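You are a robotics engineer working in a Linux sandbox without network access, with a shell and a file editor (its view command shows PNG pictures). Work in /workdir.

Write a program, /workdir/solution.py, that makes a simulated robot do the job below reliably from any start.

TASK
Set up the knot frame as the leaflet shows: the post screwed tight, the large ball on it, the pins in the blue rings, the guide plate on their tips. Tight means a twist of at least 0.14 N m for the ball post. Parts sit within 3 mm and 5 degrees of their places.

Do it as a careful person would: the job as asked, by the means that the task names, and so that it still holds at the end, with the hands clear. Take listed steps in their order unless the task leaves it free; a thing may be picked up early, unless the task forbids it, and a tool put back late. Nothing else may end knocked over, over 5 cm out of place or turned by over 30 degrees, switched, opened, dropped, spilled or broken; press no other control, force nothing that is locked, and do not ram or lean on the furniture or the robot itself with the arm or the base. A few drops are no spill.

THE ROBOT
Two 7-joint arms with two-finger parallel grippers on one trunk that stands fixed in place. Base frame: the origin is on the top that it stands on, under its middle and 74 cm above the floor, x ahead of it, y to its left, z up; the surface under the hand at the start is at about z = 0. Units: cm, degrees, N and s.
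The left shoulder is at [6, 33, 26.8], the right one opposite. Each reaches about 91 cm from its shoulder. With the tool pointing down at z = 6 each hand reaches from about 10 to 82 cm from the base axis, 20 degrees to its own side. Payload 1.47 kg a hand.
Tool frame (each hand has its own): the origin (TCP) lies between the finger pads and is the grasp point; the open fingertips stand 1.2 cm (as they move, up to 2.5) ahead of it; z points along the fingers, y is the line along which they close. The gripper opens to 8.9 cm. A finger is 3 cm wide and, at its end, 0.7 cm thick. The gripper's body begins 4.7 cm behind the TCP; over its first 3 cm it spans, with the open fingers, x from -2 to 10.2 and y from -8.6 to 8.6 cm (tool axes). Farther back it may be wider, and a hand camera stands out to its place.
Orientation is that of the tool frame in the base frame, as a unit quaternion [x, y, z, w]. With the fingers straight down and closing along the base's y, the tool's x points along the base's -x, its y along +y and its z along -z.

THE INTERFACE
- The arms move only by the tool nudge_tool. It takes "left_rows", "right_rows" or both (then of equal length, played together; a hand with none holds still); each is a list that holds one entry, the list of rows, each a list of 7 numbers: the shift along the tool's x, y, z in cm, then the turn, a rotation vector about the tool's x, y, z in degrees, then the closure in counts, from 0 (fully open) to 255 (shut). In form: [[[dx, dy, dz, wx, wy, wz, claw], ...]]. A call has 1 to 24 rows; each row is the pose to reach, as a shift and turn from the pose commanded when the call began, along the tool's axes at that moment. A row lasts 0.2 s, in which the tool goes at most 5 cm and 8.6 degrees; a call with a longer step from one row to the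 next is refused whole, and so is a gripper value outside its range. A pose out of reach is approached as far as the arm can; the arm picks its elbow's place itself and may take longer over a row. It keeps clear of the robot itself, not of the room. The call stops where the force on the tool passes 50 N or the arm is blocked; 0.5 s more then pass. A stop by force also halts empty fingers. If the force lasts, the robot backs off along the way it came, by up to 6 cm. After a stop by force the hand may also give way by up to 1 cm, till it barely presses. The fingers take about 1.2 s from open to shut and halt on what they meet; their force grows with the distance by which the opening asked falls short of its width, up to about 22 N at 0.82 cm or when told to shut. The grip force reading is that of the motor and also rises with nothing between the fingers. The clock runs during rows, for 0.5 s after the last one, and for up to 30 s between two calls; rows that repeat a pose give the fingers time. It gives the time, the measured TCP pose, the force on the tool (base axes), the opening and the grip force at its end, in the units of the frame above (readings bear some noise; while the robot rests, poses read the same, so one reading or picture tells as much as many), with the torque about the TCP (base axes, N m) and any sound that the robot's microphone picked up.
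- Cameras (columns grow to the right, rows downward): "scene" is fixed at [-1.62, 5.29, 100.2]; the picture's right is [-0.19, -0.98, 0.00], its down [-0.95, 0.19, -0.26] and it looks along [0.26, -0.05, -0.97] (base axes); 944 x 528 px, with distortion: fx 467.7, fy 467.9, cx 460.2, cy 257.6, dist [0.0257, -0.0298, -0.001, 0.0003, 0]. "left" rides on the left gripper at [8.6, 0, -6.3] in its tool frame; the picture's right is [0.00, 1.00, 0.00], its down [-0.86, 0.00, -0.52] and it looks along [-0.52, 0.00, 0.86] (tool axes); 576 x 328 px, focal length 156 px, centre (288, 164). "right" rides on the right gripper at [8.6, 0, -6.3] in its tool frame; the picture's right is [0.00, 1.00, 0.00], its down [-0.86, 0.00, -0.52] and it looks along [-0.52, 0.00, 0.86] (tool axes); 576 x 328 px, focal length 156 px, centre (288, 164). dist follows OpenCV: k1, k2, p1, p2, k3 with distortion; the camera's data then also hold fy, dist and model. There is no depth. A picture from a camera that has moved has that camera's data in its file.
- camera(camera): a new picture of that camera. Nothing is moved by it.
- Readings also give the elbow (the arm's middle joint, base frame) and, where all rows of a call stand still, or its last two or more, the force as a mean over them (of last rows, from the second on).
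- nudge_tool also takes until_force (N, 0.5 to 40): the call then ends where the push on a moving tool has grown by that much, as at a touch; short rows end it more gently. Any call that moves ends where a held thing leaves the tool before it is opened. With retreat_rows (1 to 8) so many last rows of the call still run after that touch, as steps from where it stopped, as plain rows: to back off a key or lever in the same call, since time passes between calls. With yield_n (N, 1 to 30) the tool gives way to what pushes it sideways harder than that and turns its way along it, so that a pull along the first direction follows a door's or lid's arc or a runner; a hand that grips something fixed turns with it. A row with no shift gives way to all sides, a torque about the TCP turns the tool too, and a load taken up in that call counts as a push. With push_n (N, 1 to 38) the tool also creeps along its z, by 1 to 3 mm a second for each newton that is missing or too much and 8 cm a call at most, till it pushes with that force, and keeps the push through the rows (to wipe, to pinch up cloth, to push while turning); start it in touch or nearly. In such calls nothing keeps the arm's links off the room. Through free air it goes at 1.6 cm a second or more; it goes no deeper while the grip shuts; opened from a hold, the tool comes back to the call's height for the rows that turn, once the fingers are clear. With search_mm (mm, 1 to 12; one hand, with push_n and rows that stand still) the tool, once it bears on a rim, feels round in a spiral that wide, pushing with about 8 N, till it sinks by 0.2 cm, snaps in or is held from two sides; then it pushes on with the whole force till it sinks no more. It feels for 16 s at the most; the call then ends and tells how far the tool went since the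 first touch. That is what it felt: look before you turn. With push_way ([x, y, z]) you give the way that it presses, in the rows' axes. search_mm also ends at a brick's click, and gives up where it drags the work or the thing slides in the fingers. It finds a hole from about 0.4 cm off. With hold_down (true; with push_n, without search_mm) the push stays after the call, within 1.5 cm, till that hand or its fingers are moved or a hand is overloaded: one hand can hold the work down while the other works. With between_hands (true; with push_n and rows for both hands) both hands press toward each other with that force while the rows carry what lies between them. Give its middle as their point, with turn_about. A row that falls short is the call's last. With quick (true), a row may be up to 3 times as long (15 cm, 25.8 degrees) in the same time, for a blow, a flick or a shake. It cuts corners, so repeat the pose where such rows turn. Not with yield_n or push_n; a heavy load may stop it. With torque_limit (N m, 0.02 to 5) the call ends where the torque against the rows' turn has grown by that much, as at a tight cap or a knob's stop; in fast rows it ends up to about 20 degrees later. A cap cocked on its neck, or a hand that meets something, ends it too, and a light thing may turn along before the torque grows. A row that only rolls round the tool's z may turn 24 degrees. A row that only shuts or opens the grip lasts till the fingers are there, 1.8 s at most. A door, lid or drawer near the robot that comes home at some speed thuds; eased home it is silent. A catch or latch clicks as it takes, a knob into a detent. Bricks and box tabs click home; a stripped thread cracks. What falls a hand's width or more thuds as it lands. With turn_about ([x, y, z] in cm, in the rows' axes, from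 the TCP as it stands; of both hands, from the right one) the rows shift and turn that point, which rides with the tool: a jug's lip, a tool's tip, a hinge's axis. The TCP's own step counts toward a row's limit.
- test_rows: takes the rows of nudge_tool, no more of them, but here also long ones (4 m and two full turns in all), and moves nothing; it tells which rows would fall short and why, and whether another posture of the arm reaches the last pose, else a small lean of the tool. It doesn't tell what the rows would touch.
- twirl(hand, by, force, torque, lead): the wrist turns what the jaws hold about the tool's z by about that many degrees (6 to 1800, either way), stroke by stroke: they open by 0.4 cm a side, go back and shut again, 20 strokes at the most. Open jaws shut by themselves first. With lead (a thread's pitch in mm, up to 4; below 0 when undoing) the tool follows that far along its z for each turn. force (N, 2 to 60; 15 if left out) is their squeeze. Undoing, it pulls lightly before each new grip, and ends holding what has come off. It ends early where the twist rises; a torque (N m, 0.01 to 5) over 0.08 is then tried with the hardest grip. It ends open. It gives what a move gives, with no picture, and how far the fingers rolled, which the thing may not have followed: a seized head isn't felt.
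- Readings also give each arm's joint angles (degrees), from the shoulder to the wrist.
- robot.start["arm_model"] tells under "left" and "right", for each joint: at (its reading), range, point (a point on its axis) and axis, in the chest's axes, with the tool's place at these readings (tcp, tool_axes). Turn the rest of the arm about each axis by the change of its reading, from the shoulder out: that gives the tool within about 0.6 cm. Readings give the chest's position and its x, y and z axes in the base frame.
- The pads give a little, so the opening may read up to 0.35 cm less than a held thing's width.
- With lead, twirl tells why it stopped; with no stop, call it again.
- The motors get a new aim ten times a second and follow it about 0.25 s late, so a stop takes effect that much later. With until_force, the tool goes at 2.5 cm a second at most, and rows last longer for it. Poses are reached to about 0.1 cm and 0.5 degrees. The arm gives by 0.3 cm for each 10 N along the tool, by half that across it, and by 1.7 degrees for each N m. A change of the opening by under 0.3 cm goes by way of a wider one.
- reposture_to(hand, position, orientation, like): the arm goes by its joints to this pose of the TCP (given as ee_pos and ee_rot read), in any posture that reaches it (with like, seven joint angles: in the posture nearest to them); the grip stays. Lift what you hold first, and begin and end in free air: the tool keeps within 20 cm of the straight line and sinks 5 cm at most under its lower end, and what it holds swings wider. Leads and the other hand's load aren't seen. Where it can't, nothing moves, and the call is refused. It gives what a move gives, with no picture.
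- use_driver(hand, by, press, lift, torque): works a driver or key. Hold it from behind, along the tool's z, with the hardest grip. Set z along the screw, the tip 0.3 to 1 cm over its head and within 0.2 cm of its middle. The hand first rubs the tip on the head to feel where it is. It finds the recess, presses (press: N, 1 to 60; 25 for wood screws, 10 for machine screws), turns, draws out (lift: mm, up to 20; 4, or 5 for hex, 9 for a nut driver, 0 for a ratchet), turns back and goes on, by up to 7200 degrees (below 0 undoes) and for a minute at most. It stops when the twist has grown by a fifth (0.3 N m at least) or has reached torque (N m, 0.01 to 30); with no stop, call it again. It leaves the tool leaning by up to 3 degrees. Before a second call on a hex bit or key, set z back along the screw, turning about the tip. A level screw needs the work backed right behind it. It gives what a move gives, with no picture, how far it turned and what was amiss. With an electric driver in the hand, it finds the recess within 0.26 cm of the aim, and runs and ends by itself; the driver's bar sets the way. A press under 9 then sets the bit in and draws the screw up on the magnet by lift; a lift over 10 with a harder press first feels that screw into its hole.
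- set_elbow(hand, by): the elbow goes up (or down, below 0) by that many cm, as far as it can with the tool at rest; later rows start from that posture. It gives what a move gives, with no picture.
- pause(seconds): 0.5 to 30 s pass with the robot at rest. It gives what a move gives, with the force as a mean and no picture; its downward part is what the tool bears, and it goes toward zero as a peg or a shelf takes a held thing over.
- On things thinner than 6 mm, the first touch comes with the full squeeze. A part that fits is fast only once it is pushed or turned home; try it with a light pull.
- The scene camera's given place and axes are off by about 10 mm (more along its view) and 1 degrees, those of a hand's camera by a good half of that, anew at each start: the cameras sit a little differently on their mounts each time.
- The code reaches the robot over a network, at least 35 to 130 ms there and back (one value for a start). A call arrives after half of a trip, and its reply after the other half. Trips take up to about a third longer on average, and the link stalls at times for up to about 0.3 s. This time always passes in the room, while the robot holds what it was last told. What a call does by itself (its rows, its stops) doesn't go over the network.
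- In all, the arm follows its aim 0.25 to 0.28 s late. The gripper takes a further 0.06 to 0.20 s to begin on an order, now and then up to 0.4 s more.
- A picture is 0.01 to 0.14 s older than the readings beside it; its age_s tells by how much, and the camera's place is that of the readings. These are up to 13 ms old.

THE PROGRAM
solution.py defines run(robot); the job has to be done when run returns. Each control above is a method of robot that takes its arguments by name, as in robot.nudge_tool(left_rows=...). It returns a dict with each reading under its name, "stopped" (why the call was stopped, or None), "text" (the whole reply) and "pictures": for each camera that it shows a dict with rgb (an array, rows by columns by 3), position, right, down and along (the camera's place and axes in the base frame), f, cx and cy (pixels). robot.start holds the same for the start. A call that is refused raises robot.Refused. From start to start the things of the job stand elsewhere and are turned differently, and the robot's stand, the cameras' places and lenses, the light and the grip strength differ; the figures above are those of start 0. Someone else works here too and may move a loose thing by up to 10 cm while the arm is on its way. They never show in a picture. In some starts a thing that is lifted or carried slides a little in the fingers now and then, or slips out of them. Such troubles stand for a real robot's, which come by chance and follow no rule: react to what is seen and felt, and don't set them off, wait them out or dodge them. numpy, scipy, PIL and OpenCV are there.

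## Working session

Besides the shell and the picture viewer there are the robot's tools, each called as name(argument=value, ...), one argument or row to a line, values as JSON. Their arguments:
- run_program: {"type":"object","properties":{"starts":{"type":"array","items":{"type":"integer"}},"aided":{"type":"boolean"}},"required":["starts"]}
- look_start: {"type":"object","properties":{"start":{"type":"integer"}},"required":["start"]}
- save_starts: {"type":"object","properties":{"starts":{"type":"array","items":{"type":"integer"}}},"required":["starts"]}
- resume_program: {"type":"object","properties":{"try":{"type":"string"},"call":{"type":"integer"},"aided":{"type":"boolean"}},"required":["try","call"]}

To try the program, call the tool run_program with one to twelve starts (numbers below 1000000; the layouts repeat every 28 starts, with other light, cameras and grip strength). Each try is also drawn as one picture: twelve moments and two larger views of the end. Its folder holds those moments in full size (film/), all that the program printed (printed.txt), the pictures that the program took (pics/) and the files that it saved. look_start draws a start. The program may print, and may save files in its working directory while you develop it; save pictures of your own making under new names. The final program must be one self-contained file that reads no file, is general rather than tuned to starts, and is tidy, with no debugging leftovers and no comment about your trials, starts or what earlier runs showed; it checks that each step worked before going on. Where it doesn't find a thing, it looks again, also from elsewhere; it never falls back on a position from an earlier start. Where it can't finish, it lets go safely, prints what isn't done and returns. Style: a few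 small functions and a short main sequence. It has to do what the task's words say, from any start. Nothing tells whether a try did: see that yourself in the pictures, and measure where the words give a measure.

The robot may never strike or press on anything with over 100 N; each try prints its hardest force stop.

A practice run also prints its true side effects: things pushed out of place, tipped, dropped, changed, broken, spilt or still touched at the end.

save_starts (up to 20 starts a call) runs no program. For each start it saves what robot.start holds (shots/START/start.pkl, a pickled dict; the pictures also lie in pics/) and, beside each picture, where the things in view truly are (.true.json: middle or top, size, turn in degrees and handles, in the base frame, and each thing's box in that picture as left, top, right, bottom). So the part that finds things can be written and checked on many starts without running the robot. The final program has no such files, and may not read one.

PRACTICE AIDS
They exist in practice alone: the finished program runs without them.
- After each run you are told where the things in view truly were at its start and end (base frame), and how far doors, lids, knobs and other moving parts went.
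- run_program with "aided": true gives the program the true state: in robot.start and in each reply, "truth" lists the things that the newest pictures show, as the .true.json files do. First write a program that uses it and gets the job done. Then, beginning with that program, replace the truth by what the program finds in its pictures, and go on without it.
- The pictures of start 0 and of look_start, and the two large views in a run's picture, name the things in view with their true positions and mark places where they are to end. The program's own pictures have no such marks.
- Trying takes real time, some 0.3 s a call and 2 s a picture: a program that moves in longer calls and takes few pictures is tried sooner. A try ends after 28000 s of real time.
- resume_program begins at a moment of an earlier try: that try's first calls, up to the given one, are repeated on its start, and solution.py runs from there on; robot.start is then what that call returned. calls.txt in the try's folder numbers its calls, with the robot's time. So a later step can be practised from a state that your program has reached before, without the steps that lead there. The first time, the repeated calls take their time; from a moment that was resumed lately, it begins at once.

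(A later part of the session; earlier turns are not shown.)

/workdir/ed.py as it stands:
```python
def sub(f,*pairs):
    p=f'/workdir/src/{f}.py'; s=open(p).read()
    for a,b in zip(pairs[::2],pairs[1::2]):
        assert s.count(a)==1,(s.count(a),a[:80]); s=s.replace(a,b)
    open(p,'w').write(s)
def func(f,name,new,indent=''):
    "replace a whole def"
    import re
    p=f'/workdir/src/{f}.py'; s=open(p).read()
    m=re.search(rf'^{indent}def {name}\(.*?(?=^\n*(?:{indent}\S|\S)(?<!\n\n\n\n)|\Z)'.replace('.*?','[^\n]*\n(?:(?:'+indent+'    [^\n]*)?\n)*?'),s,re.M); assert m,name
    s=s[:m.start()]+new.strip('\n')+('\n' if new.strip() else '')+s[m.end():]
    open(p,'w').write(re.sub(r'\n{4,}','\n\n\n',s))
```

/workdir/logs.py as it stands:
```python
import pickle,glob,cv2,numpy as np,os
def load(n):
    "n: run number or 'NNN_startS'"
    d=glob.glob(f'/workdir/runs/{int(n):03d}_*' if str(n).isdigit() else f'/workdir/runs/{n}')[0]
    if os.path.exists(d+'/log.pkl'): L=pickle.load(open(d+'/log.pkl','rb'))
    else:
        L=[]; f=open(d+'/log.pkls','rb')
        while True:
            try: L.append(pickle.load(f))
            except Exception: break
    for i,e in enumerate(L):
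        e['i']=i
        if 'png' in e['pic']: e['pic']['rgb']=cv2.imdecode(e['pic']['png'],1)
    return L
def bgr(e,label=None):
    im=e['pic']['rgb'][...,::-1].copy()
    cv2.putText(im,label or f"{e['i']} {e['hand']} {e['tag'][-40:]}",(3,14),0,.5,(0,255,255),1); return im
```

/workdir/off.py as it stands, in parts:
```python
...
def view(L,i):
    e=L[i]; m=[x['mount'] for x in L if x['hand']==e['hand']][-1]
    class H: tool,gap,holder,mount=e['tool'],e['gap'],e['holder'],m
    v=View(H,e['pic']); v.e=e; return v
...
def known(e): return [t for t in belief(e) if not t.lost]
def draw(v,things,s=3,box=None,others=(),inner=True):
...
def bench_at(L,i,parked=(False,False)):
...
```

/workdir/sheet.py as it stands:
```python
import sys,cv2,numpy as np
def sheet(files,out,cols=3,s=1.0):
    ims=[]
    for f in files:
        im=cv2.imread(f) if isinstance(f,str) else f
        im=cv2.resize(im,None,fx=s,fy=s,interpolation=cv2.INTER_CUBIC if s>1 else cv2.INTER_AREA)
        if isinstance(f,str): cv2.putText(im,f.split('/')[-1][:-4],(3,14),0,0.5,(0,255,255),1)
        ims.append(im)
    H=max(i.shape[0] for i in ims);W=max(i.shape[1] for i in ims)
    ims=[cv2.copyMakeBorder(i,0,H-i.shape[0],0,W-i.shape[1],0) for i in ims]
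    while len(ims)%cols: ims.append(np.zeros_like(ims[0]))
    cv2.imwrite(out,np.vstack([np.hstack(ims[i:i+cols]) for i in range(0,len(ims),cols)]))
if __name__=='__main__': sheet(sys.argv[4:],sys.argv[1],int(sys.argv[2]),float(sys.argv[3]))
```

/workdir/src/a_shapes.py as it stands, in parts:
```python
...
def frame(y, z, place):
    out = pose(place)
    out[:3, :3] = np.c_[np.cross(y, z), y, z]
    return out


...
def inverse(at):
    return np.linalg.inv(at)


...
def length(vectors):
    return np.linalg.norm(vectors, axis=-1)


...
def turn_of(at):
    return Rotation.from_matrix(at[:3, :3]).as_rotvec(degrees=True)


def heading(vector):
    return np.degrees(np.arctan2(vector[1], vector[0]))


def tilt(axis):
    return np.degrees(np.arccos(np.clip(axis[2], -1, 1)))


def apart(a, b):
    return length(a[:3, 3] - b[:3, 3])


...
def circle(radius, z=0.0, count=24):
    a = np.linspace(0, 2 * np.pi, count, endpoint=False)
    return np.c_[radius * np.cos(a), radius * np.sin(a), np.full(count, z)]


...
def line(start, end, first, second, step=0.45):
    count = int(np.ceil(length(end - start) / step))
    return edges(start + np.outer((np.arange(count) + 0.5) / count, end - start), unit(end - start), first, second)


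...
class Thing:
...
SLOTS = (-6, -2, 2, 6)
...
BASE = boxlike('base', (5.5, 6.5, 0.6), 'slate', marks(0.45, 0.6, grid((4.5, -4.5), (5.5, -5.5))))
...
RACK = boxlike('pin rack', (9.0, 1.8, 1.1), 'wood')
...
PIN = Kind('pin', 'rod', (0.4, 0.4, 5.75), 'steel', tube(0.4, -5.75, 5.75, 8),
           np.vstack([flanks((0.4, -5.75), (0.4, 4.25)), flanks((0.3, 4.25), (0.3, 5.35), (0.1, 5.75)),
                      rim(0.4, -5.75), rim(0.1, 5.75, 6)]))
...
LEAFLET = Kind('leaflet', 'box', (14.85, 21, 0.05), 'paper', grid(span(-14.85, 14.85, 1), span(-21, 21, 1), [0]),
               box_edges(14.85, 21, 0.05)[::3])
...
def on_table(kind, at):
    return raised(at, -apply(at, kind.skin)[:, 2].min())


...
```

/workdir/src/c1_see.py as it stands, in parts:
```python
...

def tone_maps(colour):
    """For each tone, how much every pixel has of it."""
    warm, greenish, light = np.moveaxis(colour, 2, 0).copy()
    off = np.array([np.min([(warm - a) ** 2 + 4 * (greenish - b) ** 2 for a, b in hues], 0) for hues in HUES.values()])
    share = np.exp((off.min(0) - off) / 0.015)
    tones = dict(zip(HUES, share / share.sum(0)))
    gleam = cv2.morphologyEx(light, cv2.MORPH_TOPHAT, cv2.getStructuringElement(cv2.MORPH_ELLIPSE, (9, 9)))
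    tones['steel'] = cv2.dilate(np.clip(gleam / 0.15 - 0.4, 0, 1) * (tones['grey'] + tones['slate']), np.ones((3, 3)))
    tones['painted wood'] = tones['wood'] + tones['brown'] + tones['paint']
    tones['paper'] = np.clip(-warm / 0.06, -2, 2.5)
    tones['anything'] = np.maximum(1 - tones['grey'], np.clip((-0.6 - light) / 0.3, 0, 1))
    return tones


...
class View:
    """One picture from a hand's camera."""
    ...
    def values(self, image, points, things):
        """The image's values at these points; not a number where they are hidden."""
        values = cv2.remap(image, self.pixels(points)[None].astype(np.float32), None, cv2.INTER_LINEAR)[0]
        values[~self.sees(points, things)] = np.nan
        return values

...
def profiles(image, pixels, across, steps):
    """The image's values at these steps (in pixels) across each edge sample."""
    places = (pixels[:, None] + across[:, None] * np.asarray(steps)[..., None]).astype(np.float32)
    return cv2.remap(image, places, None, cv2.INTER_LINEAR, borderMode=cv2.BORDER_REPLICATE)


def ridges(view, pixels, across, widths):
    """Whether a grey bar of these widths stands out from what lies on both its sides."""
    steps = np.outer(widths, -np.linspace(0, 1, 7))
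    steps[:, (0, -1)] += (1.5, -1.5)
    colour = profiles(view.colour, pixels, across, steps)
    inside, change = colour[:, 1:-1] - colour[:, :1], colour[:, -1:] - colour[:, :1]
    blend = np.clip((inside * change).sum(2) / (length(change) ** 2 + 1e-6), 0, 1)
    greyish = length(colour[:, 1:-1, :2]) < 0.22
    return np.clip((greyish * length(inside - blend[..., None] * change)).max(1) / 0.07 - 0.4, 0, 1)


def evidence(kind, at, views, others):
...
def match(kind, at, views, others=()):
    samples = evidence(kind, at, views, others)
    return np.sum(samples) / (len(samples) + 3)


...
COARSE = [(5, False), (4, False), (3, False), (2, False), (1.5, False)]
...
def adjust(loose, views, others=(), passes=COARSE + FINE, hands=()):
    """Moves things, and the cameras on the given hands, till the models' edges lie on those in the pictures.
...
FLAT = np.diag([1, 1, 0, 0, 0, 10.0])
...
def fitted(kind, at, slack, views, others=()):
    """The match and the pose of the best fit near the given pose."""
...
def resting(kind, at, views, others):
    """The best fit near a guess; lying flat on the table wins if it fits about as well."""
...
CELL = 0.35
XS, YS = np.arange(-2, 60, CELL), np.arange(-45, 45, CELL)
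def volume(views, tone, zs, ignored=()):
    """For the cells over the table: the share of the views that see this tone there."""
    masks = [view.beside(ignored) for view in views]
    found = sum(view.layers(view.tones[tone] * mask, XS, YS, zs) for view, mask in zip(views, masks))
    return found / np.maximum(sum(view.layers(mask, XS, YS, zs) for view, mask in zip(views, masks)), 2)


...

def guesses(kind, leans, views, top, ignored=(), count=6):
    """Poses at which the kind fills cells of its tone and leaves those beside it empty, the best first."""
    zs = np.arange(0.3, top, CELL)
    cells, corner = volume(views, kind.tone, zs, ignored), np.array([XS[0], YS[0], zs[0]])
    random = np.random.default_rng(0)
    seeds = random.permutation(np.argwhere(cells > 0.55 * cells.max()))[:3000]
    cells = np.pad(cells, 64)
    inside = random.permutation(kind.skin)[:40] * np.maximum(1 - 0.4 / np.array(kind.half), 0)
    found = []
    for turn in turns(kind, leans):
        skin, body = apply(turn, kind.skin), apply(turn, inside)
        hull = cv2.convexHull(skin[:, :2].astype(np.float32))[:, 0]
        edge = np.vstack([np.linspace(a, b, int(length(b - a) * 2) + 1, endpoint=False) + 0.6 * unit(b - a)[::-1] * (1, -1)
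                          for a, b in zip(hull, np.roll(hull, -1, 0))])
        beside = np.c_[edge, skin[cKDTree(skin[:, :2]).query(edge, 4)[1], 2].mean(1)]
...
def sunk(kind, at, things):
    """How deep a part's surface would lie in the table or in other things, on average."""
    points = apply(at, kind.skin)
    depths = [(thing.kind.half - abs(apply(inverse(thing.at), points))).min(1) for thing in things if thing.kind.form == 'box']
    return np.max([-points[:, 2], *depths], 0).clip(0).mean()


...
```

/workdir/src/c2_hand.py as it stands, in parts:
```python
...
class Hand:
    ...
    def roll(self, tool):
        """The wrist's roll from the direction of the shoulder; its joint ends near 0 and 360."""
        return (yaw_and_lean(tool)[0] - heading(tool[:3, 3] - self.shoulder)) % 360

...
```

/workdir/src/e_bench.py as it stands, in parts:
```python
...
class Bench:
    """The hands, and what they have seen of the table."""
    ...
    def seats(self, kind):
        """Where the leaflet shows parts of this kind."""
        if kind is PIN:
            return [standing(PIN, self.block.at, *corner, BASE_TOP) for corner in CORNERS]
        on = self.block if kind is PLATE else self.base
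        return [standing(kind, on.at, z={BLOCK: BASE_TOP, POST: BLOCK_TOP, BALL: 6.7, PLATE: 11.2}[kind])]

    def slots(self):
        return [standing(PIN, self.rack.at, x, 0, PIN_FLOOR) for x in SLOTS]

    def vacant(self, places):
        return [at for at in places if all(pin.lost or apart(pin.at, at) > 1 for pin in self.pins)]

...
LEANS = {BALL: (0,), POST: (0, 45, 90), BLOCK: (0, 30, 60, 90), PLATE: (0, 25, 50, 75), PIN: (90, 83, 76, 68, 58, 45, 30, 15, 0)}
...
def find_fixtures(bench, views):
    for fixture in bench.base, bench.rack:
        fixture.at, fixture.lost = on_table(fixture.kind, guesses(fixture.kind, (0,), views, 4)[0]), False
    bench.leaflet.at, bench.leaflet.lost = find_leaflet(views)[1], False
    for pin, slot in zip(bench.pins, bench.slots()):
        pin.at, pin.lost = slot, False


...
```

View /workdir/v/a.png

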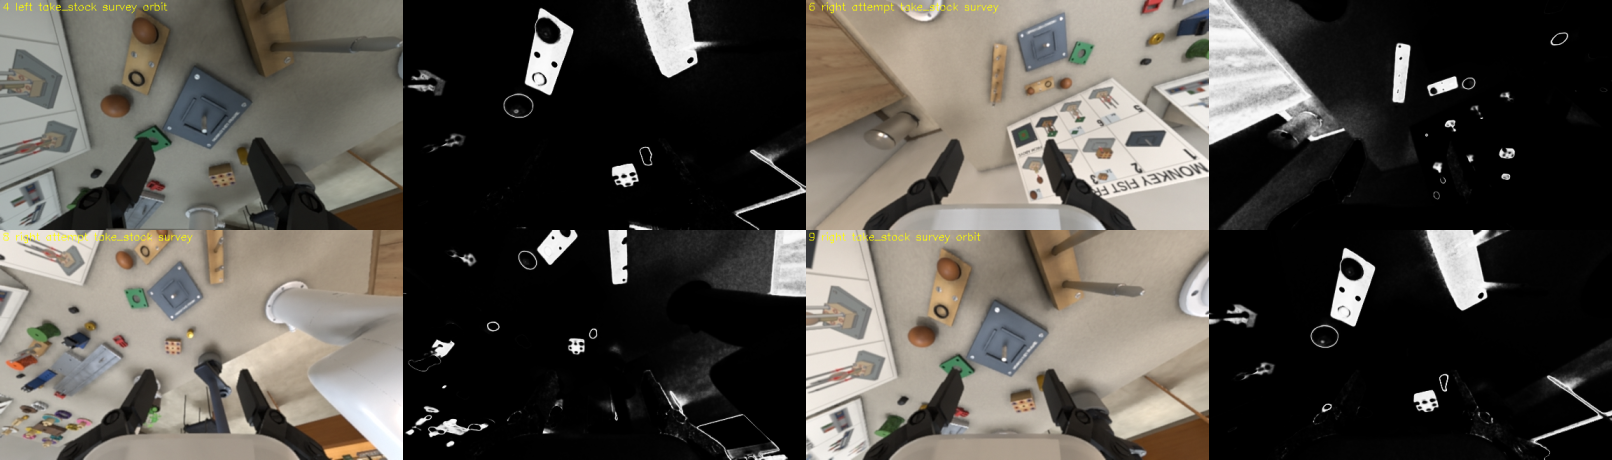

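```bash
cd /workdir && cat > t15.py <<'EOF'
from off import *
L=load('017_start11'); b=bench_at(L,25); ims=[]
for i in range(24):
    e=L[i]; v=view(L,i); p=e['pic']; d=inverse(v.given)@frame(p['down'],p['along'],p['position'])
    print(i,e['hand'],e['t'],d[:3,3],turn_of(d),p.get('age_s'),e['mount'],*[round(float(match(t.kind,t.at,[v],b.known(t))),2) for t in (b.base,b.rack,b.plate)])
for i in (6,8,9,10): ims.append(draw(view(L,i),[b.base,b.rack,b.plate],2,500))
sheet(ims,'v/a.png',4,.8)
EOF
python3 t15.py 2>/dev/null
```

```text
0 left 16.0 [ 0.05  0.02 -0.03] [-0.01 -0.1   0.07] 0.105 [0. 0. 0. 0. 0. 0.] 0.67 0.78 0.82
1 left 21.2 [-0.1   0.03 -0.02] [-0.1   0.05 -0.02] 0.113 [0. 0. 0. 0. 0. 0.] 0.69 0.76 0.75
2 left 24.1 [-0.06  0.02 -0.06] [ 0.05 -0.07  0.02] 0.096 [0. 0. 0. 0. 0. 0.] 0.59 0.71 0.86
3 left 27.3 [-0.07 -0.03 -0.04] [-0.1  -0.15  0.08] 0.098 [0. 0. 0. 0. 0. 0.] 0.69 0.59 0.92
4 left 31.6 [-0.05  0.03 -0.  ] [-0.09 -0.08 -0.06] 0.094 [0. 0. 0. 0. 0. 0.] 0.83 0.77 0.9
5 left 35.9 [ 0.03  0.01 -0.04] [-0.03  0.01  0.03] 0.091 [0. 0. 0. 0. 0. 0.] 0.89 0.83 0.88
6 right 54.4 [ 0.04 -0.01 -0.01] [-0.06  0.    0.02] 0.105 [0. 0. 0. 0. 0. 0.] 0.28 0.17 0.02
7 right 59.4 [ 0.15 -0.09 -0.07] [-0.1  -0.06  0.01] 0.096 [0. 0. 0. 0. 0. 0.] 0.24 0.57 0.12
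8 right 62.3 [ 0.08 -0.13 -0.09] [-0.03  0.02  0.06] 0.116 [0. 0. 0. 0. 0. 0.] 0.3 -0.02 0.15
9 right 64.8 [ 0.02 -0.11 -0.07] [-0.03  0.05 -0.06] 0.096 [0. 0. 0. 0. 0. 0.] 0.31 0.12 0.56
10 right 69.2 [ 0.13 -0.03 -0.01] [ 0.02 -0.13  0.05] 0.093 [0. 0. 0. 0. 0. 0.] 0.36 0.04 -0.0
11 right 73.5 [ 0.04 -0.01  0.  ] [-0.04  0.01  0.02] 0.099 [0. 0. 0. 0. 0. 0.] 0.22 0.68 0.16
12 right 89.4 [-0.    0.02  0.03] [-0.05  0.02  0.02] 0.098 [0. 0. 0. 0. 0. 0.] 0.28 0.19 0.02
13 right 94.4 [ 0.14 -0.06 -0.02] [-0.   -0.08  0.05] 0.102 [0. 0. 0. 0. 0. 0.] 0.24 0.59 0.06
14 right 97.3 [ 0.06 -0.1  -0.09] [-0.07  0.04 -0.02] 0.099 [0. 0. 0. 0. 0. 0.] 0.32 -0.01 0.18
15 right 100.3 [ 0.03 -0.13 -0.1 ] [-0.09 -0.02  0.02] 0.112 [0. 0. 0. 0. 0. 0.] 0.33 0.13 0.64
16 right 104.7 [ 0.17 -0.02 -0.05] [ 0.01 -0.11  0.01] 0.108 [0. 0. 0. 0. 0. 0.] 0.35 0.04 0.0
17 right 109.0 [ 0.02  0.04 -0.01] [ 0.03 -0.07  0.01] 0.118 [0. 0. 0. 0. 0. 0.] 0.23 0.69 0.09
18 left 127.2 [ 0.05  0.01 -0.05] [ 0.   -0.01  0.09] 0.1 [0. 0. 0. 0. 0. 0.] 0.72 0.82 0.87
19 left 132.3 [-0.09  0.05  0.  ] [-0.02 -0.08  0.05] 0.114 [0. 0. 0. 0. 0. 0.] 0.72 0.78 0.81
20 left 135.1 [-0.11 -0.01 -0.04] [ 0.   -0.07 -0.1 ] 0.111 [0. 0. 0. 0. 0. 0.] 0.69 0.79 0.87
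21 left 137.8 [-0.08 -0.01 -0.03] [-0.03  0.01  0.06] 0.091 [0. 0. 0. 0. 0. 0.] 0.73 0.8 0.92
22 left 142.2 [-0.04  0.03 -0.  ] [-0.09 -0.07 -0.  ] 0.091 [0. 0. 0. 0. 0. 0.] 0.87 0.78 0.87
23 left 146.5 [ 0.02  0.01 -0.03] [ 0.04 -0.05  0.08] 0.1 [0. 0. 0. 0. 0. 0.] 0.89 0.81 0.84
```

View /workdir/v/a.png

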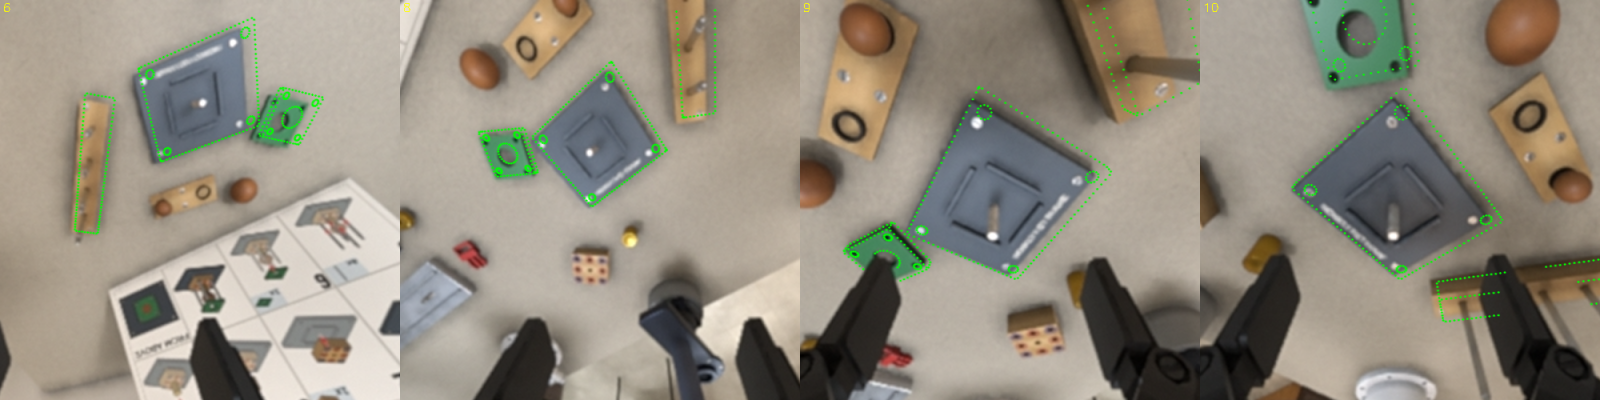

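```bash
cd /workdir && cat >> off.py <<'EOF'
def replay_views(L,idx):
    H={n:types.SimpleNamespace(mount=np.zeros(6)) for n in('left','right')}
    class HH:
        def __init__(s,n): s.name=n; s.mount=np.zeros(6)
    H={n:HH(n) for n in('left','right')}; V=[]
    for i in idx:
        e=L[i]; h=H[e['hand']]; h.tool,h.gap,h.holder=e['tool'],e['gap'],e['holder']; v=View(h,e['pic']); v.e=e; V.append(v)
    return V,list(H.values())
EOF
cat > t16.py <<'EOF'
from off import *
L=load('017_start11'); V,H=replay_views(L,range(12)); b=Bench.__new__(Bench); b.fixtures=b.base,b.rack,b.leaflet=Thing(BASE),Thing(RACK),Thing(LEAFLET); b.pins=[Thing(PIN) for _ in SLOTS]; b.parts=b.pins
find_fixtures(b,V[:3]); print(b.rack.at[:3,3])
for n in(6,12): adjust({b.base: FLAT}, V[:n], b.known(), [(8, False), (6, False)] + COARSE, {view.hand for view in V[:n]}); print([h.mount for h in H])
for g in guesses(RACK,(0,),V,4): s,at=fitted(RACK,on_table(RACK,g),FLAT,V,[b.base]); print(g[:3,3],round(heading(g[:3,0])),round(s,2),at[:3,3])
c=volume(V,'wood',np.arange(.3,4,CELL)); print(c.max()); cv2.imwrite('v/a.png',cv2.resize(np.hstack([c[::-1,::-1,k] for k in(1,3,5)])*255,None,fx=1.7,fy=1.7))
EOF
python3 t16.py
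```

```text
[ 31.8 -21.1   1.1]
[array([ 0.07,  0.36,  0.39, -0.33, -0.3 , -0.19]), array([0., 0., 0., 0., 0., 0.])]
[array([ 0.08,  0.37,  0.38, -0.32, -0.33, -0.19]), array([ 0.58, -0.44, -1.48, -0.81,  0.22,  0.22])]
[ 40.22 -10.49   1.  ] 92 0.31 [ 40.27 -10.65   1.1 ]
[ 31.58 -22.05   2.75] 153 0.58 [ 31.79 -22.12   1.1 ]
[ 40.86 -11.59   1.  ] 97 0.31 [ 40.28 -12.13   1.1 ]
[ 30.18 -21.     2.75] 153 0.59 [ 31.79 -22.11   1.1 ]
[ 41.17 -11.64   1.  ] 103 0.3 [ 40.32 -12.28   1.1 ]
[ 30.18 -21.35   1.7 ] 153 0.58 [ 31.79 -22.12   1.1 ]
0.97625244[ WARN:0@2.437] global loadsave.cpp:1063 imwrite_ Unsupported depth image for selected encoder is fallbacked to CV_8U.
```

View /workdir/v/a.png

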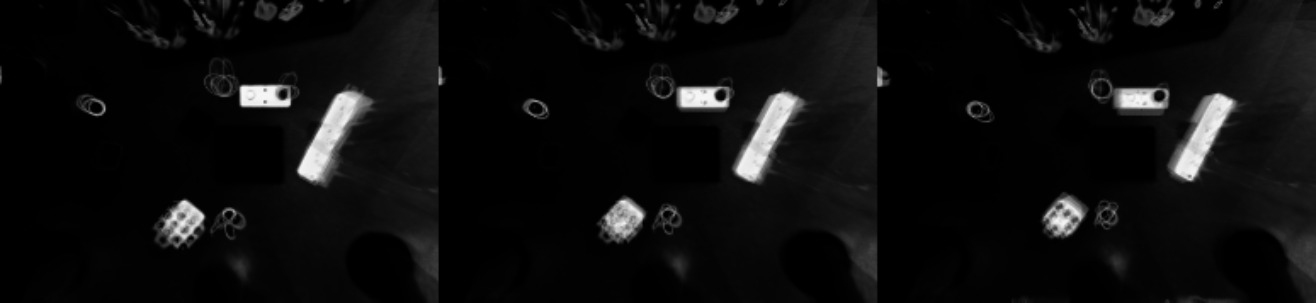

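```bash
cd /workdir && python3 - <<'EOF'
from ed import *
sub('c1_see','''    gleam = cv2.morphologyEx(light, cv2.MORPH_TOPHAT, cv2.getStructuringElement(cv2.MORPH_ELLIPSE, (9, 9)))
    tones['steel'] = cv2.dilate(np.clip(gleam / 0.15 - 0.4, 0, 1) * (tones['grey'] + tones['slate']), np.ones((3, 3)))
''','''    levels = np.clip(170 + 80 * light, 0, 255).astype(np.uint8)
    streaks = cv2.absdiff(levels, cv2.medianBlur(levels, 21)).astype(np.float32) / 80
    tones['steel'] = cv2.blur(np.clip(streaks / 0.08 - 0.3, 0, 1) * (tones['grey'] + tones['slate']), (3, 3))
''')
func('c1_see','ridges','''
def ridges(view, pixels, across, widths):
    """Whether a grey bar of these widths stands out from what lies on both its sides, and ends at the sample."""
    steps = np.outer(widths, -np.linspace(0, 1, 7))
    steps[:, (0, -1)] += (1.2, -1.2)
    colour = profiles(view.colour, pixels, across, np.c_[steps, steps[:, 0] + 1.5])
    inside, change = colour[:, 1:6] - colour[:, :1], colour[:, 6:7] - colour[:, :1]
    blend = np.clip((inside * change).sum(2) / (length(change) ** 2 + 1e-6), 0, 1)
    bar = ((length(colour[:, 1:6, :2]) < 0.22) * length(inside - blend[..., None] * change)).max(1)
    return np.maximum(bar - 0.02, 0) / (bar + 0.02 + 2 * length(colour[:, 7] - colour[:, 0]))
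''')
sub('c1_see','def guesses(kind, leans, views, top, ignored=(), count=6):','def guesses(kind, leans, views, top, ignored=(), before=(), count=6):',
'''    cells, corner = volume(views, kind.tone, zs, ignored), np.array([XS[0], YS[0], zs[0]])
''','''    cells, corner = volume(views, kind.tone, zs, ignored), np.array([XS[0], YS[0], zs[0]])
    if before:
        cells -= 0.6 * volume(before, kind.tone, zs, ignored)
''')
EOF
cat > t13.py <<'EOF'
from off import *
CASES=eval(sys.argv[1]) if len(sys.argv)>1 else (('017_start4',(81,84)),('017_start6',(93,96,125)),('017_start11',(103,106)))
def tru(e): 
    c=[t for t in e['truth'] if t['name']=='frame pin' and 10<t['tilt']<170]; return c[0] if c else None
def locs(L,S,run,idx):
    V=[view(L,i) for i in idx]; b=bench_at(L,idx[0]); thing=[p for p in b.pins if p.lost or tilt(p.at[:3,2])>10][0]; kn=b.known(thing)
    t=[tru(L[i]) for i in idx if tru(L[i])][0]; print(run,idx,t['centre'],t['tilt'])
    ign=[o for o in kn if o not in(b.base,b.block)]; t0=time.time()
    F=[resting(PIN,at,V,kn) for at in guesses(PIN,LEANS[PIN],V,14,ign,S)]
    for s,at in sorted(F,key=lambda f:-f[0]): print(f'   {s:.2f} before {match(PIN,at,S,kn):.2f} sunk {sunk(PIN,at,kn):.2f} err',at[:3,3]-t['centre'],f'tilt {tilt(at[:3,2]):.0f} head {heading(at[:3,2]):.0f}')
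    print('   ',round(time.time()-t0,1),'standing',[round(float(match(PIN,p.at,V,[k for k in kn if k is not p])),2) for p in b.pins if p is not thing],'vacant',[round(float(match(PIN,a,V,kn)),2) for a in b.vacant(b.seats(PIN)+b.slots())])
for run,ii in CASES:
    L=load(run); hand=L[ii[0]]['hand']; S=[view(L,i) for i in range(12) if L[i]['hand']==hand or any(x['hand']==L[i]['hand'] for x in L[24:])]
    for i in ii: locs(L,S,run,range(i,i+3))
EOF
python3 t13.py
```

```text
017_start4 range(81, 84) [21.6, 9.1, 1.0] 97
   0.41 before 0.05 sunk 0.25 err [ -0.06 -13.32   2.55] tilt 19 head -38
   0.22 before 0.14 sunk 0.00 err [  1.3  -19.42   9.  ] tilt 16 head -0
   0.21 before 0.12 sunk 0.00 err [ -0.36 -19.34   5.7 ] tilt 14 head 23
   0.21 before 0.14 sunk 0.00 err [  1.49 -19.89   7.01] tilt 16 head -6
   0.18 before 0.08 sunk 0.00 err [  2.47 -20.6    5.66] tilt 32 head -16
   0.18 before 0.10 sunk 0.00 err [  2.5  -20.94   4.18] tilt 48 head -22
    2.2 standing [0.61, 0.5, 0.41] vacant [0.14, 0.23, 0.06, 0.1, 0.04]
017_start4 range(84, 87) [21.6, 9.1, 1.0] 97
   0.56 before 0.09 sunk 0.00 err [22.39 19.88  2.48] tilt 70 head -136
   0.54 before 0.21 sunk 0.01 err [25.11 22.39  1.15] tilt 67 head -135
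   0.45 before 0.46 sunk 0.27 err [ 1.79 -6.72 -0.6 ] tilt 90 head -4
   0.40 before 0.02 sunk 0.06 err [ 0.77 -1.2  -0.6 ] tilt 90 head -47
   0.39 before 0.02 sunk 0.06 err [ 0.8  -1.17 -0.6 ] tilt 90 head -47
   0.32 before 0.43 sunk 0.28 err [ 1.65 -7.05 -0.6 ] tilt 90 head 166
    2.0 standing [0.56, 0.5, 0.49] vacant [0.17, 0.11, 0.2, 0.35, 0.01]
017_start6 range(93, 96) [9.9, -9.1, 0.4] 90
   0.46 before 0.01 sunk 0.00 err [ 0.07 -0.19  0.  ] tilt 90 head 5
   0.46 before 0.01 sunk 0.00 err [-0.13 -0.21  0.  ] tilt 90 head -176
   0.36 before 0.10 sunk 0.02 err [19.33 36.74  1.23] tilt 72 head -95
   0.31 before 0.09 sunk 0.03 err [11.47 -5.1   5.35] tilt 0 head 113
   0.29 before 0.03 sunk 0.12 err [ 1.15 43.03  2.36] tilt 46 head -93
   0.09 before 0.05 sunk 0.00 err [19.87 35.4   0.  ] tilt 90 head -85
    2.2 standing [0.67, 0.58, 0.46] vacant [0.14, 0.17, 0.31, 0.14, 0.04]
017_start6 range(96, 99) [9.9, -9.1, 0.4] 90
   0.50 before 0.01 sunk 0.00 err [ 0.15 -0.    0.  ] tilt 90 head 9
   0.49 before 0.01 sunk 0.00 err [ 0.17 -0.23  0.  ] tilt 90 head 5
   0.49 before 0.01 sunk 0.00 err [ 0.19 -0.23  0.  ] tilt 90 head 5
   0.49 before 0.01 sunk 0.00 err [ 0.2  -0.23  0.  ] tilt 90 head 5
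   0.49 before 0.01 sunk 0.00 err [-0.08 -0.26  0.  ] tilt 90 head -176
   0.45 before 0.07 sunk 0.08 err [7.17 2.7  4.25] tilt 17 head 160
    2.0 standing [0.62, 0.63, 0.65] vacant [0.18, 0.17, 0.06, 0.2, 0.01]
017_start6 range(125, 128) [25.5, -18.1, 2.4] 69
   0.47 before 0.23 sunk 0.03 err [-2.48 -9.37 -1.88] tilt 86 head 150
   0.46 before 0.24 sunk 0.00 err [  0.15 -10.81  -1.83] tilt 91 head 151
   0.45 before 0.31 sunk 0.01 err [  2.34 -11.92  -1.55] tilt 86 head 152
   0.45 before 0.25 sunk 0.01 err [  2.13 -11.82  -1.67] tilt 93 head 151
   0.41 before 0.21 sunk 0.02 err [-2.22 -9.47 -2.  ] tilt 90 head 150
   0.40 before 0.26 sunk 0.03 err [-1.73 -9.66 -1.29] tilt 85 head -28
    2.1 standing [0.32, 0.59, 0.54] vacant [0.18, 0.27, 0.02, 0.01, 0.02]
017_start11 range(103, 106) [29.8, -14.0, 2.1] 97
   0.42 before 0.12 sunk 0.01 err [-1.12 -8.83 -1.29] tilt 90 head 151
   0.39 before 0.15 sunk 0.02 err [-1.3  -8.64 -0.67] tilt 81 head -28
   0.37 before 0.38 sunk 0.00 err [ 0.6  -4.71 -1.7 ] tilt 90 head 152
   0.36 before 0.00 sunk 0.03 err [-1.16 -8.73 -1.7 ] tilt 90 head 150
   0.34 before 0.14 sunk 0.00 err [-1.26 -3.99  4.34] tilt 27 head -34
   0.30 before 0.11 sunk 0.32 err [-2.76 -3.09  1.15] tilt 0 head -34
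    2.0 standing [0.46, 0.38, 0.45] vacant [0.15, 0.18, 0.26, 0.18, 0.03]
017_start11 range(106, 109) [29.8, -14.0, 2.1] 97
   0.54 before 0.01 sunk 0.07 err [ 0.08  0.33 -0.32] tilt 80 head -119
   0.54 before 0.02 sunk 0.06 err [-0.    0.19 -0.3 ] tilt 80 head -120
   0.37 before 0.08 sunk 0.02 err [-3.68 -0.74  1.84] tilt 45 head -40
   0.28 before 0.04 sunk 0.14 err [-2.65  3.33  0.98] tilt 43 head -60
   0.21 before 0.07 sunk 0.01 err [-3.88 -0.91  2.18] tilt 43 head -43
   0.15 before 0.04 sunk 0.10 err [ 4.82 21.46 -1.7 ] tilt 90 head -102
    2.1 standing [0.52, 0.42, 0.45] vacant [0.17, 0.13, 0.11, 0.08, 0.12]
```

```bash
cd /workdir && python3 - <<'EOF'
from ed import *
sub('c1_see','''    levels = np.clip(170 + 80 * light, 0, 255).astype(np.uint8)
    streaks = cv2.absdiff(levels, cv2.medianBlur(levels, 21)).astype(np.float32) / 80
    tones['steel'] = cv2.blur(np.clip(streaks / 0.08 - 0.3, 0, 1) * (tones['grey'] + tones['slate']), (3, 3))
''','''    tones['steel'] = np.clip(streaks(light) / 0.08 - 0.3, 0, 1) * np.clip(tones['grey'] + tones['slate'] * 0.5, 0, 1)
''','''def tone_maps(colour):''','''def streaks(light):
    """How far each pixel lies on a long thin line that is lighter or darker than both its sides."""
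    best = np.zeros_like(light)
    for angle in range(0, 180, 15):
        way = circle(1, count=24)[angle // 15, :2]
        brush = cv2.line(np.zeros((15, 15), np.float32), np.rint(7 - 7 * way).astype(int), np.rint(7 + 7 * way).astype(int), 1)
        smooth = cv2.filter2D(light, -1, brush / brush.sum())
        for reach in (3, 6):
            a, b = (smooth - np.roll(smooth, np.rint(side * reach * way * (1, -1)).astype(int), (0, 1)) for side in (1, -1))
            best = np.maximum(best, np.maximum(np.minimum(a, b), np.minimum(-a, -b)))
    return cv2.dilate(best, np.ones((2, 2)))


def tone_maps(colour):''')
func('c1_see','ridges','''
def ridges(view, pixels, across, widths):
    """Whether a grey bar of these widths stands out from what lies on both its sides."""
    steps = np.outer(widths, -np.linspace(0, 1, 7))
    steps[:, (0, -1)] += (1.5, -1.5)
    colour = profiles(view.colour, pixels, across, steps)
    inside, change = colour[:, 1:-1] - colour[:, :1], colour[:, -1:] - colour[:, :1]
    blend = np.clip((inside * change).sum(2) / (length(change) ** 2 + 1e-6), 0, 1)
    greyish = length(colour[:, 1:-1, :2]) < 0.22
    return np.clip((greyish * length(inside - blend[..., None] * change)).max(1) / 0.07 - 0.4, 0, 1)
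''')
EOF
cat > t14.py <<'EOF'
from off import *
ims=[]
for run,i in (('017_start6',125),('017_start6',127),('017_start4',82),('017_start11',104)):
    L=load(run); t0=time.time(); v=view(L,i); print(time.time()-t0)
    ims+=[bgr(L[i],' '),cv2.cvtColor((v.tones['steel']*255).astype(np.uint8),cv2.COLOR_GRAY2BGR)]
sheet(ims,'v/a.png',2,1)
EOF
python3 t14.py; python3 t13.py
```

```text
0.11514520645141602
0.10036253929138184
0.1018524169921875
0.10089254379272461
017_start4 range(81, 84) [21.6, 9.1, 1.0] 97
   0.70 before 0.72 sunk 0.00 err [  3.18 -22.23  -0.6 ] tilt 90 head 155
   0.69 before 0.16 sunk 0.00 err [  1.71 -20.56   5.08] tilt 16 head 19
   0.68 before 0.72 sunk 0.00 err [  3.93 -22.56  -0.6 ] tilt 90 head 153
   0.68 before 0.30 sunk 0.05 err [  3.9  -22.05   3.18] tilt 30 head 132
   0.62 before 0.09 sunk 0.00 err [  1.95 -20.58   5.85] tilt 43 head -12
   0.61 before 0.68 sunk 0.00 err [  4.61 -22.88  -0.6 ] tilt 90 head 153
    2.1 standing [0.81, 0.73, 0.6] vacant [0.29, 0.48, 0.12, 0.19, 0.07]
017_start4 range(84, 87) [21.6, 9.1, 1.0] 97
   0.88 before 0.03 sunk 0.00 err [0.35 0.3  0.36] tilt 79 head -52
   0.87 before 0.35 sunk 0.00 err [24.81 22.07  1.34] tilt 67 head -134
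   0.80 before 0.02 sunk 0.05 err [ 0.56 -0.46 -0.6 ] tilt 90 head -54
   0.78 before 0.02 sunk 0.06 err [ 0.19 -0.57 -0.6 ] tilt 90 head -59
   0.51 before 0.19 sunk 0.00 err [ 1.41 -2.84  6.5 ] tilt 0 head 114
   0.48 before 0.17 sunk 0.00 err [ 2.14 -3.36  5.75] tilt 0 head 54
    2.1 standing [0.72, 0.64, 0.63] vacant [0.26, 0.16, 0.28, 0.46, 0.01]
017_start6 range(93, 96) [9.9, -9.1, 0.4] 90
   0.91 before 0.33 sunk 0.02 err [46.5  48.46  1.37] tilt 69 head -128
   0.86 before 0.80 sunk 0.02 err [ 15.02 -14.48   0.  ] tilt 90 head 155
   0.82 before 0.00 sunk 0.00 err [ 0.44 -0.17  0.  ] tilt 90 head 5
   0.66 before 0.22 sunk 0.08 err [ 8.38 40.53 -0.29] tilt 91 head 90
   0.41 before 0.14 sunk 0.00 err [16.57 35.07  4.84] tilt 58 head -115
   0.12 before 0.09 sunk 0.00 err [22.16 13.7   7.33] tilt 40 head -92
    2.9 standing [0.87, 0.81, 0.63] vacant [0.3, 0.38, 0.64, 0.35, 0.08]
017_start6 range(96, 99) [9.9, -9.1, 0.4] 90
   0.91 before 0.00 sunk 0.00 err [ 0.23 -0.23  0.  ] tilt 90 head 5
   0.91 before 0.00 sunk 0.00 err [ 0.23 -0.23  0.  ] tilt 90 head 5
   0.89 before 0.00 sunk 0.00 err [ 0.04 -0.25  0.  ] tilt 90 head -176
   0.89 before 0.01 sunk 0.00 err [-0.03 -0.26  0.  ] tilt 90 head -176
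   0.62 before 0.18 sunk 0.00 err [ 0.04  0.58 -0.  ] tilt 90 head 14
   0.28 before 0.05 sunk 0.16 err [ 23.8  -27.58  -0.46] tilt 92 head 135
    2.4 standing [0.79, 0.82, 0.83] vacant [0.4, 0.34, 0.18, 0.28, 0.01]
017_start6 range(125, 128) [25.5, -18.1, 2.4] 69
   0.86 before 0.52 sunk 0.01 err [  2.15 -11.83  -1.71] tilt 92 head 151
   0.84 before 0.48 sunk 0.02 err [-2.12 -9.5  -2.  ] tilt 90 head 151
   0.81 before 0.54 sunk 0.01 err [  1.   -11.17  -0.94] tilt 83 head -28
   0.80 before 0.51 sunk 0.01 err [ -0.84 -10.2   -2.  ] tilt 90 head 151
   0.78 before 0.58 sunk 0.01 err [-1.2  -9.99 -1.05] tilt 83 head -28
   0.70 before 0.60 sunk 0.01 err [  1.77 -11.59  -1.23] tilt 91 head 151
    2.6 standing [0.56, 0.91, 0.9] vacant [0.41, 0.6, 0.04, 0.03, 0.04]
017_start11 range(103, 106) [29.8, -14.0, 2.1] 97
   0.90 before 0.88 sunk 0.00 err [ 3.46 -6.23 -1.7 ] tilt 90 head 152
   0.89 before 0.88 sunk 0.00 err [ 3.56 -6.28 -1.7 ] tilt 90 head 152
   0.84 before 0.06 sunk 0.01 err [ 0.53 -9.7  -1.44] tilt 91 head 151
   0.83 before 0.00 sunk 0.03 err [ 0.44 -9.57 -1.42] tilt 92 head 151
   0.82 before 0.38 sunk 0.41 err [-0.99 -8.86  0.64] tilt 14 head -5
   0.71 before 0.30 sunk 0.00 err [-0.51 -4.34  3.45] tilt 18 head -37
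    2.2 standing [0.74, 0.68, 0.81] vacant [0.29, 0.39, 0.62, 0.36, 0.06]
017_start11 range(106, 109) [29.8, -14.0, 2.1] 97
   0.90 before 0.87 sunk 0.00 err [ 3.75 -6.38 -1.7 ] tilt 90 head -28
   0.88 before 0.85 sunk 0.01 err [ 3.93 -6.62 -1.7 ] tilt 90 head -30
   0.88 before 0.85 sunk 0.00 err [ 4.88 -6.94 -1.7 ] tilt 90 head 153
   0.88 before 0.85 sunk 0.00 err [ 4.3  -6.61 -1.7 ] tilt 90 head 153
   0.87 before 0.79 sunk 0.00 err [17.68 16.99 -1.7 ] tilt 90 head 100
   0.80 before 0.00 sunk 0.01 err [  3.11 -11.05  -1.7 ] tilt 90 head 152
    2.1 standing [0.73, 0.8, 0.69] vacant [0.38, 0.28, 0.24, 0.18, 0.2]
```

View /workdir/v/a.png

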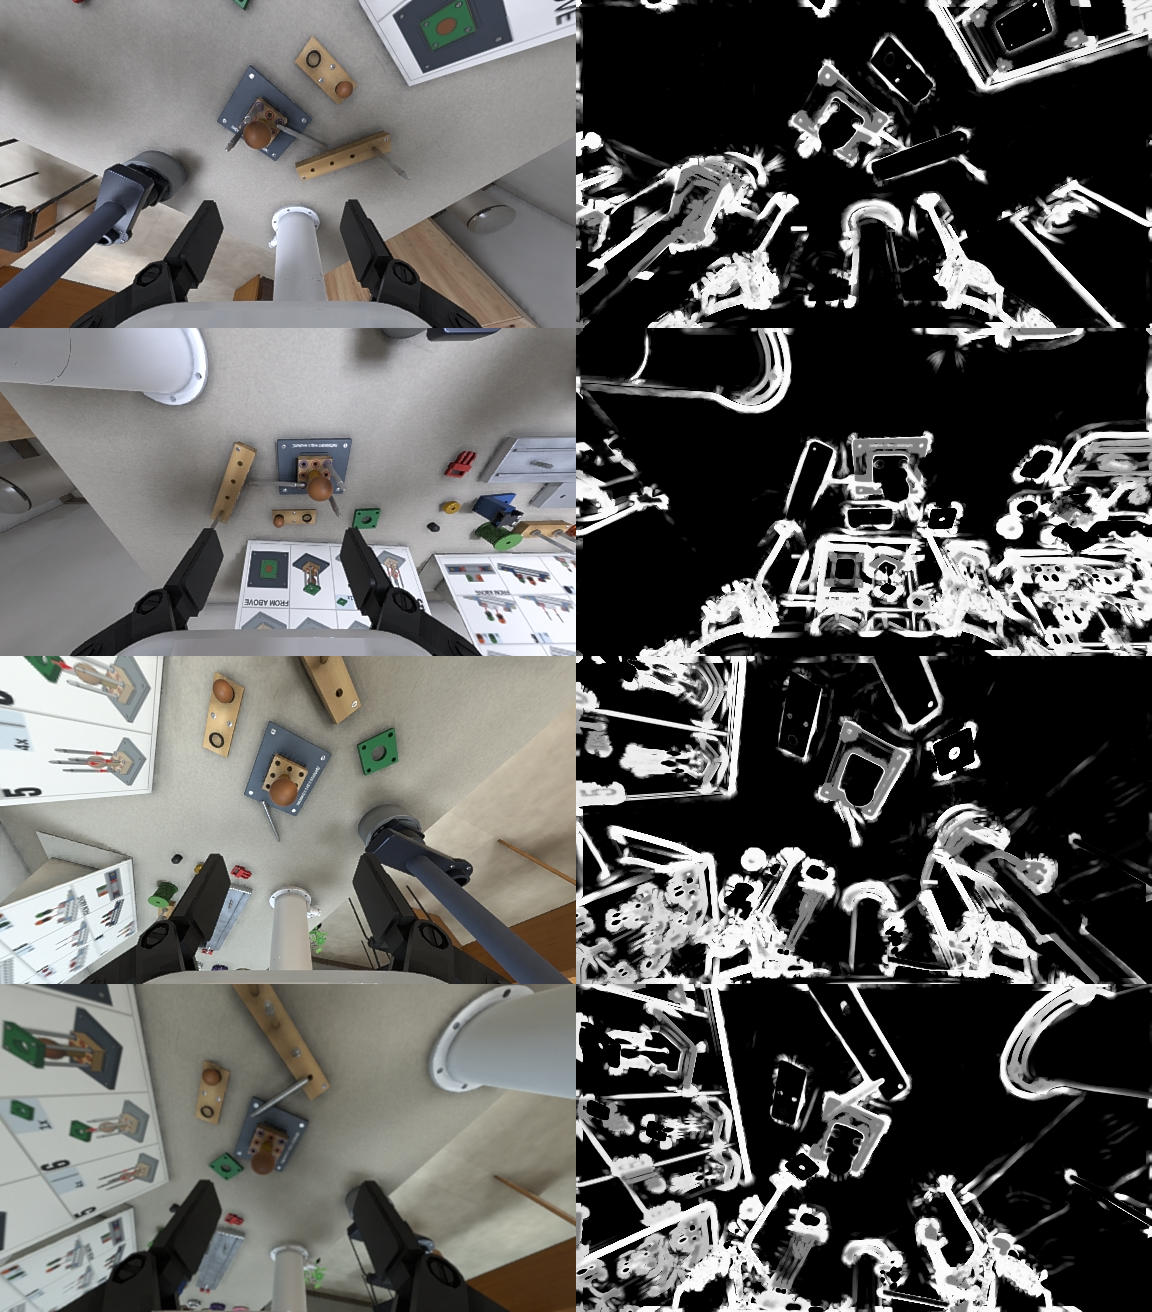

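```bash
cd /workdir && cat > t17.py <<'EOF'
from off import *
def changed(new,old):
    a,b=(v.colour-cv2.GaussianBlur(v.colour,(0,0),6) for v in(new,old))
    k=np.ones((3,3)); d=np.maximum(a-cv2.dilate(b,k),cv2.erode(b,k)-a).clip(0)
    return np.clip(length(d)/0.06-.2,0,1)
def changed2(new,old):
    k=np.ones((3,3)); a,b=new.colour,old.colour
    b=b+cv2.medianBlur(np.clip((a-b)*100+128,0,255).astype(np.uint8),31)/np.float32(100)-1.28
    d=np.maximum(a-cv2.dilate(b,k),cv2.erode(b,k)-a).clip(0)
    return np.clip(length(d)/0.06-.2,0,1)
ims=[]
for run,i,j in (('017_start11',19,1),('017_start6',122,104),('017_start6',123,105),('017_start11',101,95)):
    L=load(run); print([round(apart(L[i]['tool'],L[k]['tool']),2) for k in(j-1,j,j+1)],turn_of(inverse(L[i]['tool'])@L[j]['tool']))
    a,b=view(L,i),view(L,j)
    ims+=[bgr(L[i],' ')]+[cv2.cvtColor((f(a,b)*255).astype(np.uint8),cv2.COLOR_GRAY2BGR) for f in(changed,changed2)]
sheet(ims,'v/a.png',3,.9)
EOF
python3 t17.py
```

```text
[np.float64(10.08), np.float64(0.12), np.float64(18.19)] [0.13 0.09 0.  ]
[np.float64(10.03), np.float64(0.36), np.float64(3.26)] [0.22 0.35 0.11]
[np.float64(3.36), np.float64(0.11), np.float64(3.32)] [-0.06 -0.09  0.16]
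[np.float64(3.19), np.float64(0.18), np.float64(3.3)] [-0.45  0.13 -0.16]
```

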